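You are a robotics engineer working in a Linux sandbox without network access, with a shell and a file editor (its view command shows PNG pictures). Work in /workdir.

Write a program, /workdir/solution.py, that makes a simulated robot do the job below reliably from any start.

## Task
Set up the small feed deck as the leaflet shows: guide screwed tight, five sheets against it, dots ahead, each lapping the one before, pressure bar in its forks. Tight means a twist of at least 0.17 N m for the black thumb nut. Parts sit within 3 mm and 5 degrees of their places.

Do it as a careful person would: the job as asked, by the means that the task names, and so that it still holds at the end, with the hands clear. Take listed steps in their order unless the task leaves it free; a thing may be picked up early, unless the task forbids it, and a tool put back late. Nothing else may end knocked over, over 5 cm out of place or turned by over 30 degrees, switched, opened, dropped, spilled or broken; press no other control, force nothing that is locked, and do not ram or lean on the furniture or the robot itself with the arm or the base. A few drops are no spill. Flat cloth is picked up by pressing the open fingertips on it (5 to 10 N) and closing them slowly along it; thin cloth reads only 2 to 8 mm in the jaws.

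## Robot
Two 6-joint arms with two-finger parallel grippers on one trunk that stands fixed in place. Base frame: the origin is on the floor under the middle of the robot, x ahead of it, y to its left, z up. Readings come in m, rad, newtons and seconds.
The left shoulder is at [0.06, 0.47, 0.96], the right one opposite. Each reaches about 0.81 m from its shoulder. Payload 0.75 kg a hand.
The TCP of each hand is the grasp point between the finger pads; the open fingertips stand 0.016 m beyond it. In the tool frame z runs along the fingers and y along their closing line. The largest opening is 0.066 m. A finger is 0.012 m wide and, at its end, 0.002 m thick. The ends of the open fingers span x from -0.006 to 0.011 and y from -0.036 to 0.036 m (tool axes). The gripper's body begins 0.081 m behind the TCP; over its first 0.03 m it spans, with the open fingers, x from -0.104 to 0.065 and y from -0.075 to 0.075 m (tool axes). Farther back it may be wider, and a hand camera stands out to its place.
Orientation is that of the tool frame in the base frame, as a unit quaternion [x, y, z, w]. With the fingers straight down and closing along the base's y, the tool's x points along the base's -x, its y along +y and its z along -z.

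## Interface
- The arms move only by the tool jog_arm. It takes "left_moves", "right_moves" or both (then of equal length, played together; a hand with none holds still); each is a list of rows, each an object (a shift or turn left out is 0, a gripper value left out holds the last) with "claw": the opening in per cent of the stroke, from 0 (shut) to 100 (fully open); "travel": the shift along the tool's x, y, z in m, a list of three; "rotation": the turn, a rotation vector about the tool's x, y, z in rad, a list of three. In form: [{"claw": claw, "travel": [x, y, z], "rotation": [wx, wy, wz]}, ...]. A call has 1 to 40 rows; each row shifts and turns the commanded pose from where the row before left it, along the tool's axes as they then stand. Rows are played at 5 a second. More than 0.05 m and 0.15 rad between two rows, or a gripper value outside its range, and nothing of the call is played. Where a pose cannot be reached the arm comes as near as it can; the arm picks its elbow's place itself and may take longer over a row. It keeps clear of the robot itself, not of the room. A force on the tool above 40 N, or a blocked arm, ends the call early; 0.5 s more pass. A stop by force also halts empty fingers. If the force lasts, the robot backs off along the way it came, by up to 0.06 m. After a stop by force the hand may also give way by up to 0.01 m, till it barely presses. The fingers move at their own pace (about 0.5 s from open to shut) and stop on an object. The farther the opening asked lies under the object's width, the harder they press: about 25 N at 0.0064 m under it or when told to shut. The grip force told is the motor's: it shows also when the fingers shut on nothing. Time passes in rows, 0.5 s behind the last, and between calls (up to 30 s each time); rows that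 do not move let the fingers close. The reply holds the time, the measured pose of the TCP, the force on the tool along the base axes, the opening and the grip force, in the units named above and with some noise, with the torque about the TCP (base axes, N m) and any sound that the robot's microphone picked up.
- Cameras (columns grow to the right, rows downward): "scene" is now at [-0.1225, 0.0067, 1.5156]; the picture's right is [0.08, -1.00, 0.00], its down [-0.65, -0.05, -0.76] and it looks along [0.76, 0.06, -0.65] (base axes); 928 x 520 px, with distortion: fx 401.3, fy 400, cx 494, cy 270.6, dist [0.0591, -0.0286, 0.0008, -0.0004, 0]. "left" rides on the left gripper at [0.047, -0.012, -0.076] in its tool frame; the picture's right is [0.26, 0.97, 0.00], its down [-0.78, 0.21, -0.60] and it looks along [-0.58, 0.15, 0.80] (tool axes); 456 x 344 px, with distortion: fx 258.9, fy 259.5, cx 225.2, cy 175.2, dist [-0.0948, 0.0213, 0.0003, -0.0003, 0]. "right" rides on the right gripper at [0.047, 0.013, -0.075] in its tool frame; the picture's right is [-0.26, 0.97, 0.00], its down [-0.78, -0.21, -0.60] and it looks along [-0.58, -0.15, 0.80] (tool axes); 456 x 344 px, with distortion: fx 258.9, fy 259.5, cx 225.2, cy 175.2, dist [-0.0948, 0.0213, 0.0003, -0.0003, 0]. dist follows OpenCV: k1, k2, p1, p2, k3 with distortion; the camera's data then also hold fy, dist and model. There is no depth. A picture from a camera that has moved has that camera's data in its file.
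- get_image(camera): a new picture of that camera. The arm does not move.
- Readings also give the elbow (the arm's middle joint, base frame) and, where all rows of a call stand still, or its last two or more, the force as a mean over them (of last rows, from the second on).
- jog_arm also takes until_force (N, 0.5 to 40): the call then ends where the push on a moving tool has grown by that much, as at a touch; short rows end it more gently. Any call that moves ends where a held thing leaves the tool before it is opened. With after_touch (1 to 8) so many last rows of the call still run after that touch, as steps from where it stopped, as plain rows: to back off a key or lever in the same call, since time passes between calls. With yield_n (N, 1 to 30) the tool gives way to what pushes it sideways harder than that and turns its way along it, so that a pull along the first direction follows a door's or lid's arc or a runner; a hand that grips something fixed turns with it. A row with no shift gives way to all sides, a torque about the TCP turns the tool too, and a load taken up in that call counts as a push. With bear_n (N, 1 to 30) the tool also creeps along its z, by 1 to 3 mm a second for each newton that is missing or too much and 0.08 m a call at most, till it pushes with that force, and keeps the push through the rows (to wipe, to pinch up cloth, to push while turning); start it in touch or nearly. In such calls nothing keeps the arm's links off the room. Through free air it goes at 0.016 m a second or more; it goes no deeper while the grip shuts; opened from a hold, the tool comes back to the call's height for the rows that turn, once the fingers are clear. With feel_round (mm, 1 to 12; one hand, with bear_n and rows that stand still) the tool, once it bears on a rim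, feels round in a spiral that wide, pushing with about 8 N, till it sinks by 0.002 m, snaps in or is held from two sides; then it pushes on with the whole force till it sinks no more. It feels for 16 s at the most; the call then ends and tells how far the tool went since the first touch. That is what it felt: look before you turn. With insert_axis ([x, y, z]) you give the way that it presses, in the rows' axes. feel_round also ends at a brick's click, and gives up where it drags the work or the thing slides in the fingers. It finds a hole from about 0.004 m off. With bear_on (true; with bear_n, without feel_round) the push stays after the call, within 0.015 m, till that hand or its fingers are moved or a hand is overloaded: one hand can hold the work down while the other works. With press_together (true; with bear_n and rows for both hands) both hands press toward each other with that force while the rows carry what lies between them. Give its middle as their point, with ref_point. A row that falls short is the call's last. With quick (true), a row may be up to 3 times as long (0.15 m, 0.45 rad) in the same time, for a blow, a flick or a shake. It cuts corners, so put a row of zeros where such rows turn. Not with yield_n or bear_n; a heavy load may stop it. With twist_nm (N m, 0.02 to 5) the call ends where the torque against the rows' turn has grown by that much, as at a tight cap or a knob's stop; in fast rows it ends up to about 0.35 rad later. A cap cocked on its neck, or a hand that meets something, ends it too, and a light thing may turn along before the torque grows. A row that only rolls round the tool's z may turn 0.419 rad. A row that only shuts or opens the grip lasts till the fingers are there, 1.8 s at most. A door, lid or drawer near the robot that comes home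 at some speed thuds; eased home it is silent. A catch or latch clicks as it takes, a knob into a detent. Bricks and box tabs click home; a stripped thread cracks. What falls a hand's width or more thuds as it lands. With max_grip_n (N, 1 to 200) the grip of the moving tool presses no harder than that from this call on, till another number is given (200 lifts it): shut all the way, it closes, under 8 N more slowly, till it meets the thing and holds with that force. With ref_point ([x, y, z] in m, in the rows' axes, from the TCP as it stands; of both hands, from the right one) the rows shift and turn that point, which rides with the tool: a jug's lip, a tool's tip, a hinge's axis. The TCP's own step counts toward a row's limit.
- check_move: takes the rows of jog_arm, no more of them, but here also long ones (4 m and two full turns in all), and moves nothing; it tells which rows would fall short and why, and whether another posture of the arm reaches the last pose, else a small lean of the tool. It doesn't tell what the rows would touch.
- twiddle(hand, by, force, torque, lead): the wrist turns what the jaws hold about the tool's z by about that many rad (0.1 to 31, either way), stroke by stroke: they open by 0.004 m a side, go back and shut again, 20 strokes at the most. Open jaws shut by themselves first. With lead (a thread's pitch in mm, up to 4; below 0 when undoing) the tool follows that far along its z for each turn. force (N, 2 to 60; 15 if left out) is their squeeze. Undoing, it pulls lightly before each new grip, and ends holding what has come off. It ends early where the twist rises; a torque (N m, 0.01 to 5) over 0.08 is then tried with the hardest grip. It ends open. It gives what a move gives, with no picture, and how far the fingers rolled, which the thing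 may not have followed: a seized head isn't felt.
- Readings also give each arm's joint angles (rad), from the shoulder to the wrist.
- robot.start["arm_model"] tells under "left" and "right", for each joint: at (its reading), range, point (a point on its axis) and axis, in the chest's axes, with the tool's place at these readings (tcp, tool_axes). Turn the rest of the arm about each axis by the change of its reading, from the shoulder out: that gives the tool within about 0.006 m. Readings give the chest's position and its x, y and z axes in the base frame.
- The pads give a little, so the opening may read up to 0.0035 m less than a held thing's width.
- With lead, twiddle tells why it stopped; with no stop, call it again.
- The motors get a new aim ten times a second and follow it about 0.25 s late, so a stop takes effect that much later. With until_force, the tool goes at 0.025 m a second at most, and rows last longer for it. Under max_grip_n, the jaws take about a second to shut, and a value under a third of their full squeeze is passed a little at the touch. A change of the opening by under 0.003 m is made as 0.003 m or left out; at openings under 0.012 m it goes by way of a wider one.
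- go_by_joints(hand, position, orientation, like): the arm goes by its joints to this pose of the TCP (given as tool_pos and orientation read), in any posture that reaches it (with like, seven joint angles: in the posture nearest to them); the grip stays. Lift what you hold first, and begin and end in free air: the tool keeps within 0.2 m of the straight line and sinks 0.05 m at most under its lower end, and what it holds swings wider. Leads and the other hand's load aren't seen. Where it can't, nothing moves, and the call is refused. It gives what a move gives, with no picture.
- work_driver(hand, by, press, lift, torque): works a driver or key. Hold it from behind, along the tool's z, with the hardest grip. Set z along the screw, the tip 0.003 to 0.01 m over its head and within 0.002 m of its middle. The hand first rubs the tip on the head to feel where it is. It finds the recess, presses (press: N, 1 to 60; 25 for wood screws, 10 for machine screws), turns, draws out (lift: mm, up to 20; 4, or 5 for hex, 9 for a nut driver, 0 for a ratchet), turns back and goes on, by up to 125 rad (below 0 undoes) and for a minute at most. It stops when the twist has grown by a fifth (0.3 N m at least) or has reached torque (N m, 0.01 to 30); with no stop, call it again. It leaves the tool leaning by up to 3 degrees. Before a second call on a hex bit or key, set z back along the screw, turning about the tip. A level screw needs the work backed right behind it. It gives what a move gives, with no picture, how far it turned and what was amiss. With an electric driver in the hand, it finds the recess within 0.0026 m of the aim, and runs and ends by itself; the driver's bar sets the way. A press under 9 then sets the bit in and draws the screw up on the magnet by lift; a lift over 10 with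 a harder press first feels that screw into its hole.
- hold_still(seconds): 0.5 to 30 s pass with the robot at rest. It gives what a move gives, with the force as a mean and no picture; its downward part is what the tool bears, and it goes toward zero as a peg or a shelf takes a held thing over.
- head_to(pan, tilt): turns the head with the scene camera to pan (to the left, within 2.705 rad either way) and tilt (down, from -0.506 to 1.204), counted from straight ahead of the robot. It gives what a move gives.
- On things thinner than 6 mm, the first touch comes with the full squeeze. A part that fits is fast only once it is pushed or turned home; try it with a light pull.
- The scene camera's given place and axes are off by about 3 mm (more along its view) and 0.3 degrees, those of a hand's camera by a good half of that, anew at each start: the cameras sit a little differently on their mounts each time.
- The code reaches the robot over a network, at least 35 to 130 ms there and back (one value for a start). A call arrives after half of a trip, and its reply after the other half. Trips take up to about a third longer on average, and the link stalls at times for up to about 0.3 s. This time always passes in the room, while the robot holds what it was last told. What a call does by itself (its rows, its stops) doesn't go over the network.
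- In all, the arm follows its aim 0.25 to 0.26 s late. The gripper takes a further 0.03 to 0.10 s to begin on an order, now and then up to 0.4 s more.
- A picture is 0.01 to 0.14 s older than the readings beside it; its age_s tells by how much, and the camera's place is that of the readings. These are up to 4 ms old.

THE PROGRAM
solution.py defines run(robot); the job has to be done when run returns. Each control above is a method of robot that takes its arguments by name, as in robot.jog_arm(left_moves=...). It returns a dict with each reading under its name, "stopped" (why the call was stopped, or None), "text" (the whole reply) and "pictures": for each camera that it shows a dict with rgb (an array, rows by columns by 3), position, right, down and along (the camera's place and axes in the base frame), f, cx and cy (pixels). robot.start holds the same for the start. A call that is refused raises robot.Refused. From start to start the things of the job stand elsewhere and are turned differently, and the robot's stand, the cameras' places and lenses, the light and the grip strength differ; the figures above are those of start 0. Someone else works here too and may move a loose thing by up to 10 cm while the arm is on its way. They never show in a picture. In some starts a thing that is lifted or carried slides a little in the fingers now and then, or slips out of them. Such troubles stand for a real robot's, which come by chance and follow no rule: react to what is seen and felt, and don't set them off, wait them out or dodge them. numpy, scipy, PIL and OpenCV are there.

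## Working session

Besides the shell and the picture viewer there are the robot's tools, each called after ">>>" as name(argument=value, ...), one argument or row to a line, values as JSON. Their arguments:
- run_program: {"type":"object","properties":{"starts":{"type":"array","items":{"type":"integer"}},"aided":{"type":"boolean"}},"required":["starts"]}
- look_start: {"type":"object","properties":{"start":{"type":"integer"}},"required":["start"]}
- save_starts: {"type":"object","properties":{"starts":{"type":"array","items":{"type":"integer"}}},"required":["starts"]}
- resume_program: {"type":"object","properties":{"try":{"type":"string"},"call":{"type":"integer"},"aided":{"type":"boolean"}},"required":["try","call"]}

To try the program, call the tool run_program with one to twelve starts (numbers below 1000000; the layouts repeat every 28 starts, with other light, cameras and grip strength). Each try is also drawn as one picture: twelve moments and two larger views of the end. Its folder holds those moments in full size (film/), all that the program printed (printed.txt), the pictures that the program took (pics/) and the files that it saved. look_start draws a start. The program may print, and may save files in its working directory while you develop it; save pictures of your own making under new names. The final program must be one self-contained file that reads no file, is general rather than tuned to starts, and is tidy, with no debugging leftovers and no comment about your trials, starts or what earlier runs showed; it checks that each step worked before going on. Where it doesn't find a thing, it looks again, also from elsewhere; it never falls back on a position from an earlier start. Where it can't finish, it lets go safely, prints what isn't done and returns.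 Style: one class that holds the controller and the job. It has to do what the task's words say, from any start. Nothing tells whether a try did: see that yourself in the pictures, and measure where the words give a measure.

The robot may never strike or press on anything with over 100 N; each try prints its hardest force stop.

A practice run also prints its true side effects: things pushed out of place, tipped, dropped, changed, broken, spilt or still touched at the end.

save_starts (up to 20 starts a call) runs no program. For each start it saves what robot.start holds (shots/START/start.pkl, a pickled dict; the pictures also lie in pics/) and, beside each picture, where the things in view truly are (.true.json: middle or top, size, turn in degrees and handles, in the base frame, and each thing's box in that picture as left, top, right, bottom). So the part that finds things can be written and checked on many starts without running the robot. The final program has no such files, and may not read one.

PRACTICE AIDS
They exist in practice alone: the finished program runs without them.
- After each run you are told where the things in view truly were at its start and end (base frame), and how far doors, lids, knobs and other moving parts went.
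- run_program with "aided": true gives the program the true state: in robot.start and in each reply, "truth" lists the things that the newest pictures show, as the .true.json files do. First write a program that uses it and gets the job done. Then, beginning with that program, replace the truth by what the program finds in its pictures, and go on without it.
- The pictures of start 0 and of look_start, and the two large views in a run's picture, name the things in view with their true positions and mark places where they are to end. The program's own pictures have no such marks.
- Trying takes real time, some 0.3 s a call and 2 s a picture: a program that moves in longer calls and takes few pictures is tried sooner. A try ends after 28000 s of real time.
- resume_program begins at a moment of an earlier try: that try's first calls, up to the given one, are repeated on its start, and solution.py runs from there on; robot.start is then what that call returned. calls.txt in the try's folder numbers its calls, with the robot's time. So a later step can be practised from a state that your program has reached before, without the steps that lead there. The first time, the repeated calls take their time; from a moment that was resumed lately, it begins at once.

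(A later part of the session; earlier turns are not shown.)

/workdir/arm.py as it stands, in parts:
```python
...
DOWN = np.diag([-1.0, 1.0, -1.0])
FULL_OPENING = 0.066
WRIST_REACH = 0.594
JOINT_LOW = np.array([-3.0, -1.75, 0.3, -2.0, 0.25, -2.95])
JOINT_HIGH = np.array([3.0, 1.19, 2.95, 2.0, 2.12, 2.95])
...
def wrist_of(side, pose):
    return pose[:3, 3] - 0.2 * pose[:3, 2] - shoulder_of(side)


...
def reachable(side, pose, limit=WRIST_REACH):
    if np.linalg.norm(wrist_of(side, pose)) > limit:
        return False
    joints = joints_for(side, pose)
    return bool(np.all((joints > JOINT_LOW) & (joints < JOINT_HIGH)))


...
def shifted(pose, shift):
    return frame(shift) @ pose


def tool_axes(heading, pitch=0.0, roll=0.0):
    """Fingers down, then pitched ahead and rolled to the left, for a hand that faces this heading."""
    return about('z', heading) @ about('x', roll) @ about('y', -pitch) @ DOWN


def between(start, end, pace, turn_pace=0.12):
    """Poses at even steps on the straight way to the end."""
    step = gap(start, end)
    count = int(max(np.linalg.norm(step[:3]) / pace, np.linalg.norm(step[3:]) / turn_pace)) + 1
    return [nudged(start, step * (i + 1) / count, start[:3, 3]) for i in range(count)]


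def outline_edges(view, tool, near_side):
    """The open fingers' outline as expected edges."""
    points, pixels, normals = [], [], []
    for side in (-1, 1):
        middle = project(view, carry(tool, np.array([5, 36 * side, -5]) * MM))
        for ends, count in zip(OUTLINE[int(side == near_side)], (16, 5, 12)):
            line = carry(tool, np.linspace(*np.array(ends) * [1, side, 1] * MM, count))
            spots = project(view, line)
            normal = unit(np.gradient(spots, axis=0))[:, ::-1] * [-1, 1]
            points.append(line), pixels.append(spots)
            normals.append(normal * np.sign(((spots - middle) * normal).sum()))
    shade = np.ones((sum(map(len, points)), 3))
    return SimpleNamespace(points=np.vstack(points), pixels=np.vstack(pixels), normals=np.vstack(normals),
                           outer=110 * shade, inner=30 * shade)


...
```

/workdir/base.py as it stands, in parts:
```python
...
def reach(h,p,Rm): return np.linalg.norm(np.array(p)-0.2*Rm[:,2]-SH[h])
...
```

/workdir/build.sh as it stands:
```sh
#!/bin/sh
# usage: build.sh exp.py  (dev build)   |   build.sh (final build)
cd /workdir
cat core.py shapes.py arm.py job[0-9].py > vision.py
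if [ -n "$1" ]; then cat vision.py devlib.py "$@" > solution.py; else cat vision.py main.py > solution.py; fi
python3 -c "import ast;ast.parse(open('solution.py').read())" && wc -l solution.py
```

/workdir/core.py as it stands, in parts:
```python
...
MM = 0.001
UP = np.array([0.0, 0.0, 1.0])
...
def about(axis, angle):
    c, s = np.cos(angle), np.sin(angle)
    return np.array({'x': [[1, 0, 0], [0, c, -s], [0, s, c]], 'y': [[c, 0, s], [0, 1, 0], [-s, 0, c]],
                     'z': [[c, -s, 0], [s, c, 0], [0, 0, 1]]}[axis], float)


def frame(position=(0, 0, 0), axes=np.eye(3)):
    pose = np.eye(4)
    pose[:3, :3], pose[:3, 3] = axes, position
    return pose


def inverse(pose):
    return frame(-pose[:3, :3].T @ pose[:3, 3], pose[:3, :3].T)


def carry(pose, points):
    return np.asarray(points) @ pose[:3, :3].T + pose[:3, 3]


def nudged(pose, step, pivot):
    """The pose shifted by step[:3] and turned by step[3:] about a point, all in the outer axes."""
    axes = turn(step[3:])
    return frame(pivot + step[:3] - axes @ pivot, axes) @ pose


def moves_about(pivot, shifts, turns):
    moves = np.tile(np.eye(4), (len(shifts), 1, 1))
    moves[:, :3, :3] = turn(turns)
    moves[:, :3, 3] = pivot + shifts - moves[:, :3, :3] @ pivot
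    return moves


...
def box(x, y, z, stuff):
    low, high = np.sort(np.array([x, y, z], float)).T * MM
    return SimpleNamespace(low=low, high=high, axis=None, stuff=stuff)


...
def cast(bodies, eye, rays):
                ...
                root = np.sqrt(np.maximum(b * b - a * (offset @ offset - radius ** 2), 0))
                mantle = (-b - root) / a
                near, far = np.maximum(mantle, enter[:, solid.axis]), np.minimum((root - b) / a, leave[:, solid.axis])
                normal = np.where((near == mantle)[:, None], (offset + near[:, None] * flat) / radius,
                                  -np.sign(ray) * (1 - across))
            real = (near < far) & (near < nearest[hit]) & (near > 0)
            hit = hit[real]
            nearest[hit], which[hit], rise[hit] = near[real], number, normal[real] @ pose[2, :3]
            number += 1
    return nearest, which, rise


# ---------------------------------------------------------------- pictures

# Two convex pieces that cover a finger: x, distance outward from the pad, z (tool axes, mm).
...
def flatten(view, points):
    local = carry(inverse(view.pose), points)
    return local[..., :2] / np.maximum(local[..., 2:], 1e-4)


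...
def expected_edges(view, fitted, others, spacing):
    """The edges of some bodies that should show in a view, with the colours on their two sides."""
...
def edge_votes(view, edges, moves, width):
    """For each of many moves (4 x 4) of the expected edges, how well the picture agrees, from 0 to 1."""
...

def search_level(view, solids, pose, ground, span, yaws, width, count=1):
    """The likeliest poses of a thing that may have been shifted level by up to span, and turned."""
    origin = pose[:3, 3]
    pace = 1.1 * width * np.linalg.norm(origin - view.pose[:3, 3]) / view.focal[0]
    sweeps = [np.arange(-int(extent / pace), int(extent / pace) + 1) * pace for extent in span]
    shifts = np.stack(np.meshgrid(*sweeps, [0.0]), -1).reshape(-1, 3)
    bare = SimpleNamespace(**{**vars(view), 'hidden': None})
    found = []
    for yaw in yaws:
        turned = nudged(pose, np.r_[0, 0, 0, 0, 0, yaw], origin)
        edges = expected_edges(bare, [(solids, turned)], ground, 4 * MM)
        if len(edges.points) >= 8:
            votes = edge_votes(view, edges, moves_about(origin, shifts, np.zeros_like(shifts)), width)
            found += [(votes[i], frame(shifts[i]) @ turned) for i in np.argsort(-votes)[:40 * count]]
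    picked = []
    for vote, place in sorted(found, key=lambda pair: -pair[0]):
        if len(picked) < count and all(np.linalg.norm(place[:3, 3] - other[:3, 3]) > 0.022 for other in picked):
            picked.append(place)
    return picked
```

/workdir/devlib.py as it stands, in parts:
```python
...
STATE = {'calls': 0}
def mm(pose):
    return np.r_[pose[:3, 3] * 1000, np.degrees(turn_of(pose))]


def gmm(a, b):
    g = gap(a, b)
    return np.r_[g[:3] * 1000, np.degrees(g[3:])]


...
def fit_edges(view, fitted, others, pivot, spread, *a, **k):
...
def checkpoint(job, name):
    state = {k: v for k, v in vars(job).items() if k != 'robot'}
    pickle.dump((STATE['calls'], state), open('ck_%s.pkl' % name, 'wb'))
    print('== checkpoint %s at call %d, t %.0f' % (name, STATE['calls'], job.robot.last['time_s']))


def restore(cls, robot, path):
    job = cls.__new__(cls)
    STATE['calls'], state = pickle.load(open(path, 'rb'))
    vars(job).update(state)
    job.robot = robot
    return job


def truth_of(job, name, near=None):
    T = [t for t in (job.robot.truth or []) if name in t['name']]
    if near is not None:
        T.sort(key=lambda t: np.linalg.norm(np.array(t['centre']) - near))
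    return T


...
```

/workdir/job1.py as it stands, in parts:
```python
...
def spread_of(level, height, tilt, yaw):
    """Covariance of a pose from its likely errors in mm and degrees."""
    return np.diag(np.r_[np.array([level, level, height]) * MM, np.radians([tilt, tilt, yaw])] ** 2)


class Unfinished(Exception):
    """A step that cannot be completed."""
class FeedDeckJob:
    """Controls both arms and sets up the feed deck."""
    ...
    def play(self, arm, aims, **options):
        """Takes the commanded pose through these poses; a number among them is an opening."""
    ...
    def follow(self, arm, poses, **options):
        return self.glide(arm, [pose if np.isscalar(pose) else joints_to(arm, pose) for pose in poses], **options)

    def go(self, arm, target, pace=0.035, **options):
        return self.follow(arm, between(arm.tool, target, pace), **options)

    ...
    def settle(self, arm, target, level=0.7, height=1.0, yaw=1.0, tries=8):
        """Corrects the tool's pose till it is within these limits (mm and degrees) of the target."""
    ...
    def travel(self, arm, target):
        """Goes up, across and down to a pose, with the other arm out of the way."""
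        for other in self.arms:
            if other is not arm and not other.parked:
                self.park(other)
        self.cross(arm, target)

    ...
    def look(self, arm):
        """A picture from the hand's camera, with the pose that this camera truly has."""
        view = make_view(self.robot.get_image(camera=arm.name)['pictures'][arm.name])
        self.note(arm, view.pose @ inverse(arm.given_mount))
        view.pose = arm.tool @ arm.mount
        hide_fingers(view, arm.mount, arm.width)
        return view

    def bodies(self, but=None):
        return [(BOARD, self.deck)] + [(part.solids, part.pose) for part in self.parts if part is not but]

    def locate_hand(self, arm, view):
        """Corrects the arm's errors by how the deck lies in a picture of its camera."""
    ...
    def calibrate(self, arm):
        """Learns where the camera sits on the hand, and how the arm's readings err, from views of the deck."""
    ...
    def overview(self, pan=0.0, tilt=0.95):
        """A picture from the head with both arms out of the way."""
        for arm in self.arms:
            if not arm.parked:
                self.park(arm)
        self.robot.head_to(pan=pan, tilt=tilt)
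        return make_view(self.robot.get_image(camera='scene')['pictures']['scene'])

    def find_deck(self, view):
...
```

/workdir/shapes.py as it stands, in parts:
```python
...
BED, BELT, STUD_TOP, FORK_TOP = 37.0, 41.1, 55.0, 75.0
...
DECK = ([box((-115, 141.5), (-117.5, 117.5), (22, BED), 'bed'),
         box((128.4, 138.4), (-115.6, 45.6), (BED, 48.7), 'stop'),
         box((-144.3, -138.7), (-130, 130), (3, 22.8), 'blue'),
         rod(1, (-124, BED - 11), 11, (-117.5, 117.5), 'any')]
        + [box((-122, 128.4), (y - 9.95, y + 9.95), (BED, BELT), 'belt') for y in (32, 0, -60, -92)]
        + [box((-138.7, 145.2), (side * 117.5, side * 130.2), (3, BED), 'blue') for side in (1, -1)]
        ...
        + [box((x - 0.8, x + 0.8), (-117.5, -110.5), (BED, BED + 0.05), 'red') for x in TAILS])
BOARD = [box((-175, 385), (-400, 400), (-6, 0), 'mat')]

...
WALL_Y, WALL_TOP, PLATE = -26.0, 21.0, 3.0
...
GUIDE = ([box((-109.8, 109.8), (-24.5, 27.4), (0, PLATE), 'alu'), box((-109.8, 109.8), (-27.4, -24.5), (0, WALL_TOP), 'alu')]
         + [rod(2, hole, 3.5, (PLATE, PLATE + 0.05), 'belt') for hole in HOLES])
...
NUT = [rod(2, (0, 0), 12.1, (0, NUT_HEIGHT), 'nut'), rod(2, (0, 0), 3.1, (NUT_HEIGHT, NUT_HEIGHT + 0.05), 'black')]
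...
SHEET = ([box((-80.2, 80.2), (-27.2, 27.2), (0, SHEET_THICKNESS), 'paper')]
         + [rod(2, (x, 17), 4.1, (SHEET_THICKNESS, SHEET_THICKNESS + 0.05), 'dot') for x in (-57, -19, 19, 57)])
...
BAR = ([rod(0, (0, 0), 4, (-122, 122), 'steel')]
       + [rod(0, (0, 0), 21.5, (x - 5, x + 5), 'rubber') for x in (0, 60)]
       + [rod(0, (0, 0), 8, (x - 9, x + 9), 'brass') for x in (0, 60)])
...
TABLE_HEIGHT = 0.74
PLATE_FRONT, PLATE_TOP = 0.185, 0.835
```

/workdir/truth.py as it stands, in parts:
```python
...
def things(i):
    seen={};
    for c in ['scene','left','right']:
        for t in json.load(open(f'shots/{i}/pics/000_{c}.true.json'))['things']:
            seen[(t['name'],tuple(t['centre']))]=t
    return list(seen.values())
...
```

View /workdir/v/a.png

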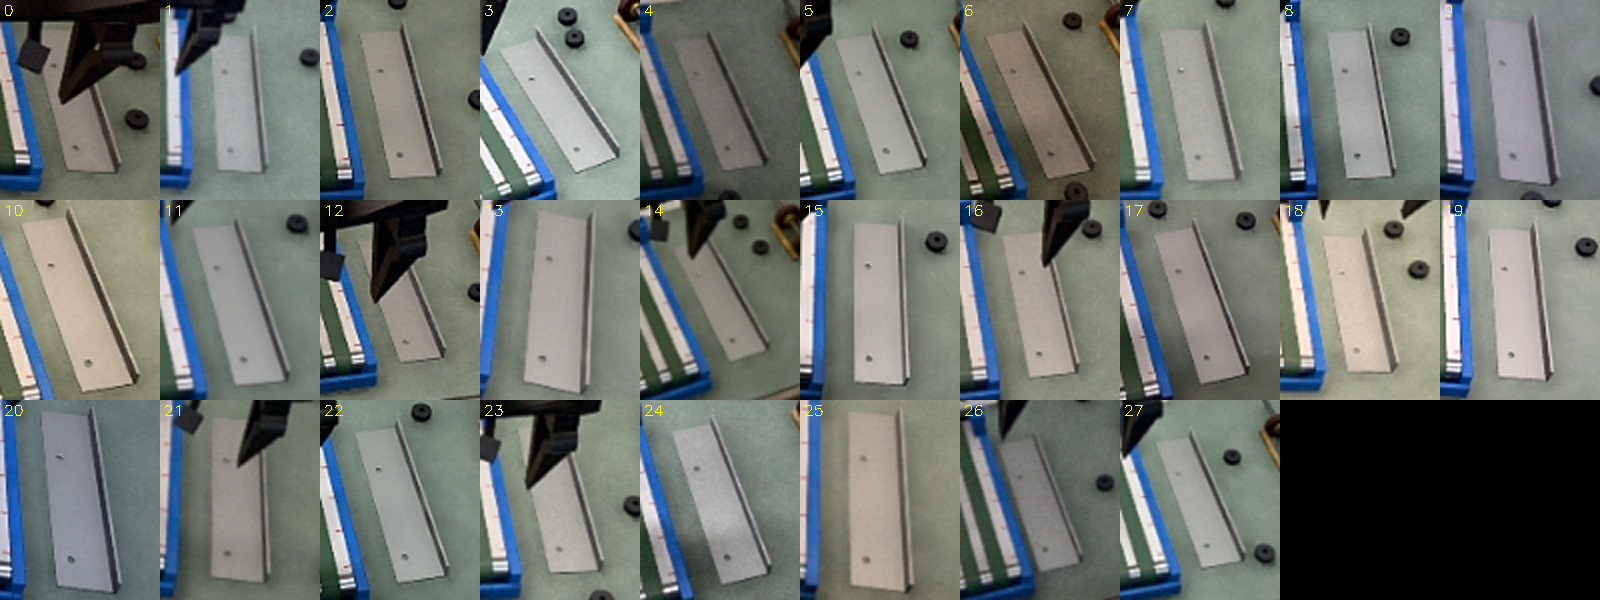

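```bash
cd /workdir && python3 - <<'EOF'
s=open('core.py').read()
a=s.index("def search_level(")
s=s[:a]+'''def search_level(view, solids, pose, ground, span, yaws, width, count=1, taken=()):
    """The likeliest poses of a thing that may have been shifted level by up to span, and turned.

    Its middle lies on none of the bodies in taken.
    """
    origin = pose[:3, 3]
    pace = 1.1 * width * np.linalg.norm(origin - view.pose[:3, 3]) / view.focal[0]
    sweeps = [np.arange(-int(extent / pace), int(extent / pace) + 1) * pace for extent in span]
    shifts = np.stack(np.meshgrid(*sweeps, [0.0]), -1).reshape(-1, 3)
    shifts = shifts[(distances(taken, origin + shifts) > 6 * MM) & (np.abs(flatten(view, origin + shifts)) < 1.3).all(1)]
    bare = SimpleNamespace(**{**vars(view), 'hidden': None})
    found = []
    for yaw in yaws if len(shifts) else ():
        turned = nudged(pose, np.r_[0, 0, 0, 0, 0, yaw], origin)
        edges = expected_edges(bare, [(solids, turned)], ground, 4 * MM)
        if len(edges.points) >= 8:
            votes = edge_votes(view, edges, moves_about(origin, shifts, np.zeros_like(shifts)), width)
            found += [(votes[i], frame(shifts[i]) @ turned) for i in np.argsort(-votes)[:40 * count]]
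    picked = []
    for vote, place in sorted(found, key=lambda pair: -pair[0]):
        if len(picked) < count and all(np.linalg.norm(place[:3, 3] - other[:3, 3]) > 0.022 for other in picked):
            picked.append(place)
    return picked
'''
s=s.replace('''# ---------------------------------------------------------------- pictures
''','''def distances(bodies, points):
    """How far each point lies outside the nearest of the bodies; below 0 inside."""
    nearest = np.full(len(points), np.inf)
    for solids, pose in bodies:
        low, high = np.array([s.low for s in solids]), np.array([s.high for s in solids])
        offsets = np.abs(carry(inverse(pose), points)[:, None] - (low + high) / 2)
        across = np.array([np.zeros(3) if s.axis is None else 1 - np.eye(3)[s.axis] for s in solids])
        beyond = np.where(across > 0, np.linalg.norm(offsets * across, axis=-1, keepdims=True), offsets) - (high - low) / 2
        outside = np.sqrt((np.maximum(beyond, 0) ** 2 * (1 - across / 2)).sum(-1))
        nearest = np.minimum(nearest, (outside + np.minimum(beyond.max(-1), 0)).min(1))
    return nearest


# ---------------------------------------------------------------- pictures
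''').replace("number += 1\n    return nearest, which, rise\n\n\n\n","number += 1\n    return nearest, which, rise\n\n\n")
open('core.py','w').write(s)

s=open('shapes.py').read()
s=s.replace("PLATE_FRONT, PLATE_TOP = 0.185, 0.835\n","""PLATE_FRONT, PLATE_TOP = 0.185, 0.835
ARM_PLATE = [box((-300, 1000 * PLATE_FRONT), (-610, 610), (780, 1000 * PLATE_TOP), 'any')]

# Leaflet: it leans back from this pose in the deck's frame.
LEAFLET = [box((0, 20), (-212, 212), (0, 330), 'any')], frame([0.182, 0, 0], about('y', 0.63))
""")
open('shapes.py','w').write(s)

s=open('arm.py').read()
s=s.replace('''def outline_edges(''','''def hand_points(opening):
    """Points on the hand (tool axes), and how far each should keep from things."""
    points = []
    for z in (16, 12, 8, 3, -3, -10, -18, -28, -38, -48, -58, -66):
        back, front = np.interp(-z, (-16, 66), (-5, -17)), np.interp(-z, (-16, 25, 50, 66), (9, 18, 30, 24))
        thickness = np.interp(-z, (-16, 25, 45), (2, 16, 27))
        points += [(x, side * (opening / MM / 2 + y), z) for x in (back, (back + front) / 2, front)
                   for y in (0, thickness) for side in (-1, 1)]
    points += [(x, y, z) for x in (-30, 0, 30) for y in np.arange(-75, 76, 15) for z in (-81, -100)]
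    points += [(x, y, z) for x in (-104, -70, 48, 65) for y in (-30, -10, 10, 30) for z in (-81, -111)]
    points += [(x, y, z) for x in (-35, 35) for y in (-35, 35) for z in (-140, -170, -200)]
    points = np.array(points) * MM
    return points, np.interp(-points[:, 2], (-0.016, 0.02, 0.08), (0.8 * MM, 3 * MM, 6 * MM))


def grip_at(x, y, floor, heading, pitch):
    """The tool's pose with the pads at a place (mm) and the fingertips down to a level; angles in degrees."""
    axes = tool_axes(np.radians(heading), np.radians(pitch))
    height = floor + 6 * abs(axes[2, 2]) + 7 * abs(axes[2, 0])
    return frame(np.array([x, y, height]) * MM - axes @ PAD, axes)


def outline_edges(''')
s=s.replace("FULL_OPENING = 0.066\n","FULL_OPENING = 0.066\nPAD = np.array([2, 0, 10]) * MM\n")
open('arm.py','w').write(s)
EOF
cat > kinds.py <<'EOF'


# ---------------------------------------------------------------- how each kind of part is held

def turned_ways(axis, degrees, price):
    """Turns of a part about one of its own axes, each with its cost."""
    return [(price * (angle / 45) ** 2, frame(axes=about(axis, np.radians(angle)))) for angle in sorted(degrees, key=abs)]


AS_IT_IS = turned_ways('z', [0], 0)
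KINDS = SimpleNamespace(
    guide=SimpleNamespace(
        name='guide', solids=GUIDE, lying=frame(), yaws=360, width=3 * MM, opening=26 * MM, force=40, ways=AS_IT_IS,
        grips=[((pitch / 40) ** 2 + (x / 25) ** 2, grip_at(x, WALL_Y, PLATE + 3, 0, pitch))
               for x in (0, -15, -30) for pitch in (0, 10, 20, 30, 38, 45, -12, -25)]),
    nut=SimpleNamespace(
        name='nut', solids=NUT, lying=frame(), yaws=0, width=24.2 * MM, opening=40 * MM, force=20,
        ways=turned_ways('z', range(-120, 121, 15), 0.02),
        grips=[((pitch / 25) ** 2, grip_at(0, 0, 3, 0, pitch)) for pitch in (0, 10, 20, 28, 35, 42, 48, -15, -30)]),
    sheet=SimpleNamespace(
        name='sheet', solids=SHEET, lying=frame([0, 0, 9.4 * MM]), yaws=360, width=54.4 * MM, opening=FULL_OPENING, force=6,
        ways=AS_IT_IS,
        grips=[((pitch / 40) ** 2 + (x / 35) ** 2, grip_at(x * way, 0, -3, 90 - 90 * way, pitch))
               for way in (1, -1) for x in (0, -10, -28, -45, 28) for pitch in (0, 12, 22, 32, 40, -15)]),
    bar=SimpleNamespace(
        name='bar', solids=BAR, lying=frame([0, 0, 22 * MM], about('y', -0.044)), yaws=360, width=8 * MM, opening=24 * MM,
        force=40, ways=turned_ways('x', (0, 15, -15, 30, -30), 2),
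        grips=[((pitch / 30) ** 2 + abs(x - 30) / 100, grip_at(x + 0.25 * pitch, 0, -9, 0, pitch))
               for x in (30, -28) for pitch in (0, 10, -10, 20, -20, -28)]))
EOF
cat > job2.py <<'EOF'

    # ------------------------------------------------------------ finding the parts

    def fit_part(self, part, view, pose, spread, reaches):
        """The pose near this one that fits a picture best, and how well it does."""
        others = [(DECK, self.deck)] + self.bodies(part)
        fit = fit_edges(view, [(part.solids, pose)], others, pose[:3, 3], spread, reaches, 2 * MM)
        return (fit.share if fit.count >= 25 else 0.0), nudged(pose, fit.step, pose[:3, 3])

    def spot(self, part, view, pose, span, yaws, least=0.6):
        """Searches a picture for a part about a pose, and takes the best match if it is good enough."""
        others = [(DECK, self.deck)] + self.bodies(part)
        near = np.linalg.norm(pose[:3, 3] - view.pose[:3, 3]) < 0.5
        ground, taken = (others, ()) if max(span) < 0.03 else (others[1:2], [(DECK_BLOCK, self.deck)] + others[2:])
        guesses = search_level(view, part.solids, pose, ground, span, np.radians(yaws if part.kind.yaws else [0]),
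                               3.0 if near else 1.5, 1 if max(span) < 0.03 else 4, taken)
        fits = [self.fit_part(part, view, guess, spread_of(4, 1.5, 0.7, 3), (7, 5, 3, 2, 2) if near else (3, 2.5, 2, 2))
                for guess in guesses]
        share, pose = max(fits, key=lambda fit: fit[0], default=(0, None))
        if share >= least:
            part.pose = pose
        return share >= least

    def survey(self):
        """Finds the deck and what parts the head can see, and calibrates both hands."""
        view = self.overview()
        if not self.find_deck(view):
            raise Unfinished('the deck was not found')
        for kind, count in ((KINDS.sheet, 5), (KINDS.bar, 1), (KINDS.guide, 1), (KINDS.nut, 2)):
            for _ in range(count):
                part = SimpleNamespace(kind=kind, solids=kind.solids, pose=None, done=False)
                self.parts.append(part)
                self.spot(part, view, self.deck @ kind.lying, (0.22, 0.45), (0, -4, 4), 0.68)
        for arm in self.arms:
            if not self.calibrate(arm):
                raise Unfinished('the %s hand could not see the deck' % arm.name)

    # ------------------------------------------------------------ planning

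    def clear(self, tool, opening, part, pose):
        """Whether the hand keeps off all things, with the part at this pose."""
        points, margins = hand_points(opening)
        bodies = [(DECK, self.deck), (LEAFLET[0], self.deck @ LEAFLET[1]), (ARM_PLATE, np.eye(4)), (part.solids, pose)]
        return bool(np.all(distances(bodies + self.bodies(part), carry(tool, points)) > margins))

    def strain(self, arm, tool):
        """The cost of a pose for an arm, which grows toward the end of its reach."""
        tool = shifted(tool, -arm.error[6:9])
        if not reachable(arm.side, tool):
            return np.inf
        return (max(np.linalg.norm(wrist_of(arm.side, tool)) - 0.565, 0) / 0.025) ** 2

    def cheapest(self, arm, part, grip, places):
        """Of some poses of a part, each with its cost, the best at which an arm can hold it by a grip."""
        priced = [(cost + self.strain(arm, pose @ grip), pose) for cost, pose in places]
        for cost, pose in sorted(priced, key=lambda pair: pair[0]):
            if cost < np.inf and self.clear(pose @ grip, part.kind.opening, part, pose):
                return cost, pose
        return np.inf, None

    def plan(self, part, pose, places):
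        """The best arm and grip that take a part from a pose to one of some places."""
        best = SimpleNamespace(cost=np.inf)
        starts = [(cost, pose @ way) for cost, way in part.kind.ways]
        for arm in self.arms:
            for cost, grip in sorted(part.kind.grips, key=lambda pair: pair[0]):
                if cost < best.cost:
                    first, start = self.cheapest(arm, part, grip, starts)
                    second, place = self.cheapest(arm, part, grip, places) if cost + first < best.cost else (np.inf, None)
                    if cost + first + second < best.cost:
                        best = SimpleNamespace(cost=cost + first + second, arm=arm, grip=grip, start=start, place=place)
        return best

    # ------------------------------------------------------------ picking up

    def set_opening(self, arm, opening, **options):
        return self.play(arm, [opening], **options)

    def pick(self, part, plan):
        """Looks at a part from just above, grips it and lifts it."""
        arm, kind = plan.arm, part.kind
        part.pose = plan.start
        self.travel(arm, shifted(part.pose @ plan.grip, 0.05 * UP))
        view = self.look(arm)
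        self.locate_hand(arm, view)
        if not self.spot(part, view, part.pose, (0.015, 0.015), (0, -3, 3), 0.5):
            return False
        target = part.pose @ plan.grip
        self.follow(arm, [kind.opening] + between(arm.tool, shifted(target, 0.016 * UP), 0.02))
        self.settle(arm, shifted(target, 0.016 * UP), 1.5, 3, 1.5)
        self.go(arm, shifted(target, 0.003 * UP), 0.007)
        self.settle(arm, target, 1.0, 0.8, 1.0)
        view = self.look(arm)
        share, pose = self.fit_part(part, view, part.pose, spread_of(1.5, 1.5, 0.3, 0.7), (5, 3, 2, 2))
        if share > 0.5:
            part.pose = pose
            self.settle(arm, part.pose @ plan.grip, 1.0, 0.8, 1.0)
        self.set_opening(arm, 0.0, max_grip_n=kind.force)
        arm.held, arm.grip = part, inverse(part.pose) @ arm.tool
        self.go(arm, shifted(arm.tool, 0.04 * UP), 0.01)
        return True

    def check_hold(self, arm):
        """Finds where the held part now sits in the fingers."""
        part, view = arm.held, self.look(arm)
        self.locate_hand(arm, view)
        axes = np.kron(np.eye(2), arm.tool[:3, :3])
        spread = axes @ np.diag(np.r_[np.array([2, 1, 2]) * MM, np.radians([1, 3, 1])] ** 2) @ axes.T
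        pivot = carry(arm.tool, PAD)
        fit = fit_edges(view, [(part.solids, part.pose)], [(DECK, self.deck)] + self.bodies(part), pivot, spread,
                        (10, 7, 5, 3, 2, 2), 2 * MM)
        if fit.share > 0.45:
            part.pose = nudged(part.pose, fit.step, pivot)
            arm.grip = inverse(part.pose) @ arm.tool
        return fit.share > 0.45
EOF
python3 - <<'EOF'
s=open('/workdir/shapes.py').read()
s=s.replace("BOARD = [","DECK_BLOCK = [box((-144.3, 145.2), (-130.2, 130.2), (0, BED), 'any')]\nBOARD = [")
open('/workdir/shapes.py','w').write(s)
s=open('/workdir/job1.py').read()
s=s.replace("for part in self.parts if part is not but]","for part in self.parts\n                                       if part is not but and part.pose is not None]")
open('/workdir/job1.py','w').write(s)
s=open('/workdir/devlib.py').read()
s=s.replace("    job.robot = robot\n    return job","    job.robot = robot\n    for p in job.parts:\n        p.kind = getattr(KINDS, p.kind.name)\n        p.solids = p.kind.solids\n    return job")
s=s.replace("def truth_of(","def part_of(job, name, i=0):\n    return [p for p in job.parts if p.kind.name == name][i]\n\n\ndef ondeck(job, pose):\n    return mm(inverse(job.deck) @ pose)\n\n\ndef truth_of(")
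open('/workdir/devlib.py','w').write(s)
EOF
sed -i 's/arm.py job/arm.py kinds.py job/' build.sh
cat > e3.py <<'EOF'


def dev_run(robot):
    STATE['verbose'] = False
    job = FeedDeckJob(robot)
    job.survey()
    print([(p.kind.name, None if p.pose is None else np.round(ondeck(job, p.pose)[[0, 1, 5]])) for p in job.parts])
    checkpoint(job, 'cal')
    STATE['verbose'] = True
    guide = part_of(job, 'guide')
    place = job.deck @ frame(np.array([2.4, 78.5, BED]) * MM)
    plan = job.plan(guide, guide.pose, [(0, place)])
    print(plan.cost, plan.arm.name, mm(plan.grip))
    arm = plan.arm
    print('pick', job.pick(guide, plan), arm.width, robot.last[arm.name + '_gripper_force'], gmm(plan.grip, arm.grip))
    print('hold', job.check_hold(arm), gmm(plan.grip, arm.grip))
    checkpoint(job, 'held')
    job.travel(arm, shifted(place @ arm.grip, 0.045 * UP))
    print('hold', job.check_hold(arm), gmm(plan.grip, arm.grip))
    job.go(arm, shifted(place @ arm.grip, 0.027 * UP), 0.01)
    print(job.settle(arm, shifted(place @ arm.grip, 0.022 * UP), 0.7, 1.0, 0.4))
    print('hold', job.check_hold(arm), gmm(plan.grip, arm.grip), gmm(place, guide.pose))
    print(truth_of(job, 'guide'))
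    checkpoint(job, 'over')
EOF
./build.sh e3.py
```

```text
1116 solution.py
```

>>> run_program(
  starts=[10],
  aided=true,
)

```text
start 10: the program ran to its end; ended at 94 s after 47 calls; force stops 0; side effects: none; picture: runs/018_start10/film.png
truly, at the start (base frame, m): small feed deck middle [0.377, -0.1, 0.774], turned -90.0 degrees; aluminium guide middle [0.372, -0.295, 0.746], turned -90.0 degrees; small tag sheet middle [0.312, 0.09, 0.746], turned 2.0 degrees; small tag sheet middle [0.312, 0.174, 0.746], turned -1.0 degrees; small tag sheet middle [0.312, 0.258, 0.746], turned 1.0 degrees; small tag sheet middle [0.492, 0.148, 0.746], turned -2.0 degrees; small tag sheet middle [0.492, 0.232, 0.746], turned 1.0 degrees; pressure bar middle [0.402, -0.449, 0.758], turned 0.0 degrees; black thumb nut middle [0.233, -0.258, 0.743], turned 98.0 degrees; black thumb nut middle [0.512, -0.304, 0.743], turned -109.0 degrees; feed deck board middle [0.482, -0.1, 0.742], turned -90.0 degrees
truly, at the end (base frame, m): small feed deck middle [0.377, -0.1, 0.774], turned -90.0 degrees; aluminium guide middle [0.334, -0.365, 0.746], turned -91.0 degrees; small tag sheet middle [0.312, 0.09, 0.746], turned 2.0 degrees; small tag sheet middle [0.312, 0.174, 0.746], turned -1.0 degrees; small tag sheet middle [0.312, 0.258, 0.746], turned 1.0 degrees; small tag sheet middle [0.492, 0.148, 0.746], turned -2.0 degrees; small tag sheet middle [0.492, 0.232, 0.746], turned 1.0 degrees; pressure bar middle [0.402, -0.449, 0.758], turned 0.0 degrees; black thumb nut middle [0.233, -0.258, 0.743], turned 98.0 degrees; black thumb nut middle [0.512, -0.304, 0.743], turned -109.0 degrees; feed deck board middle [0.482, -0.1, 0.742], turned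 -90.0 degrees; feed deck leaflet middle [0.658, -0.1, 0.869], turned -90.0 degrees
[('sheet', array([116., 332.,   1.])), ('sheet', array([-64., 190.,   2.])), ('sheet', array([116., 248.,  -2.])), ('sheet', array([-64., 274.,  -1.])), ('sheet', array([-64., 358.,   1.])), ('bar', array([  24., -346.,   -1.])), ('guide', array([  -4., -196.,   -0.])), ('nut', array([-143., -158.,   -0.])), ('nut', array([ 135., -204.,   -0.]))]
== checkpoint cal at call 29, t 74
0.0 right [  2. -26.  22.   0. 180.   0.]
      pic 9 right fit DECK share 0.71 n 25 rms 0.39 step [ 0.06  0.72  1.16 -0.1  -0.03 -0.02] sd [1.75 0.53 0.57 0.18 0.21 0.17]
      pic 9 right fit GUIDE share 0.93 n 267 rms 0.27 step [-1.1  -0.85  0.98  0.62  0.    0.05] sd [0.35 0.12 0.59 0.48 0.24 0.07]
      pic 10 right fit GUIDE share 0.03 n 6 rms 0.47 step [-0.02  1.72 -0.22 -0.02  0.01  0.41] sd [1.5  0.48 1.48 0.3  0.3  0.26]
pick True 0.0 18.1 [-1.27 -1.29  0.45 -0.35  0.11  0.29]
      pic 11 right fit DECK share 0.84 n 118 rms 0.53 step [ 0.35  1.48  0.74 -0.19  0.17 -0.25] sd [0.72 0.4  0.4  0.16 0.15 0.13]
      pic 11 right fit GUIDE share 0.18 n 13 rms 0.49 step [ 0.06 -0.66  4.68  1.28  1.45 -0.27] sd [2.   0.18 1.09 0.88 1.61 0.38]
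hold False [-1.27 -1.29  0.45 -0.35  0.11  0.29]
== checkpoint held at call 39, t 86
      pic 12 right fit DECK share 0.99 n 338 rms 0.30 step [ 0.78 -1.29  0.03  0.26  0.03  0.11] sd [0.53 0.15 0.17 0.08 0.15 0.12]
      pic 12 right fit GUIDE share 0.70 n 42 rms 0.18 step [ 0.04  1.61 -7.2  -2.43  0.56  0.58] sd [2.   0.11 1.15 0.83 0.55 0.17]
hold True [-1.33 -3.79  7.55  2.07 -0.41 -0.35]
True
      pic 13 right fit DECK share 0.95 n 245 rms 0.29 step [ 0.22  0.13  0.3   0.09 -0.01  0.03] sd [0.46 0.12 0.12 0.07 0.14 0.1 ]
      pic 13 right fit GUIDE share 0.42 n 25 rms 0.20 step [-0.    0.17  0.31  0.13  0.07 -0.01] sd [2.   0.78 1.65 0.87 1.88 0.85]
hold False [-1.33 -3.79  7.55  2.07 -0.41 -0.35] [ 0.18 -0.45 22.25  0.01 -0.    0.14]
[{'name': 'aluminium guide', 'centre': [0.334, -0.365, 0.746], 'size': [0.055, 0.22, 0.021], 'yaw': -91.0, 'tilt': 0, 'foot_top_z': [0.736, 0.757]}]
== checkpoint over at call 47, t 94
calls 47 pictures 14 cpu 40 t 94
```

```bash
cd /workdir && ls && cat build.sh && wc -l *.py
```

```text
a1.py
a2.py
arm.py
base.py
build.sh
core.py
dbg.py
devlib.py
e1.py
e2.py
e3.py
job1.py
job2.py
kinds.py
lg.py
old
pics
runs
shapes.py
shots
show.py
solution.py
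start0
truth.py
v
vision.py
#!/bin/sh
# usage: build.sh exp.py  (dev build)   |   build.sh (final build)
cd /workdir
cat core.py shapes.py arm.py kinds.py job[0-9].py > vision.py
if [ -n "$1" ]; then cat vision.py devlib.py "$@" > solution.py; else cat vision.py main.py > solution.py; fi
python3 -c "import ast;ast.parse(open('solution.py').read())" && wc -l solution.py
    15 a1.py
    18 a2.py
   134 arm.py
    60 base.py
   396 core.py
    26 dbg.py
   109 devlib.py
    13 e1.py
    24 e2.py
    24 e3.py
   256 job1.py
   115 job2.py
    29 kinds.py
    20 lg.py
    53 shapes.py
    17 show.py
  1116 solution.py
    14 truth.py
   983 vision.py
  3422 total
```

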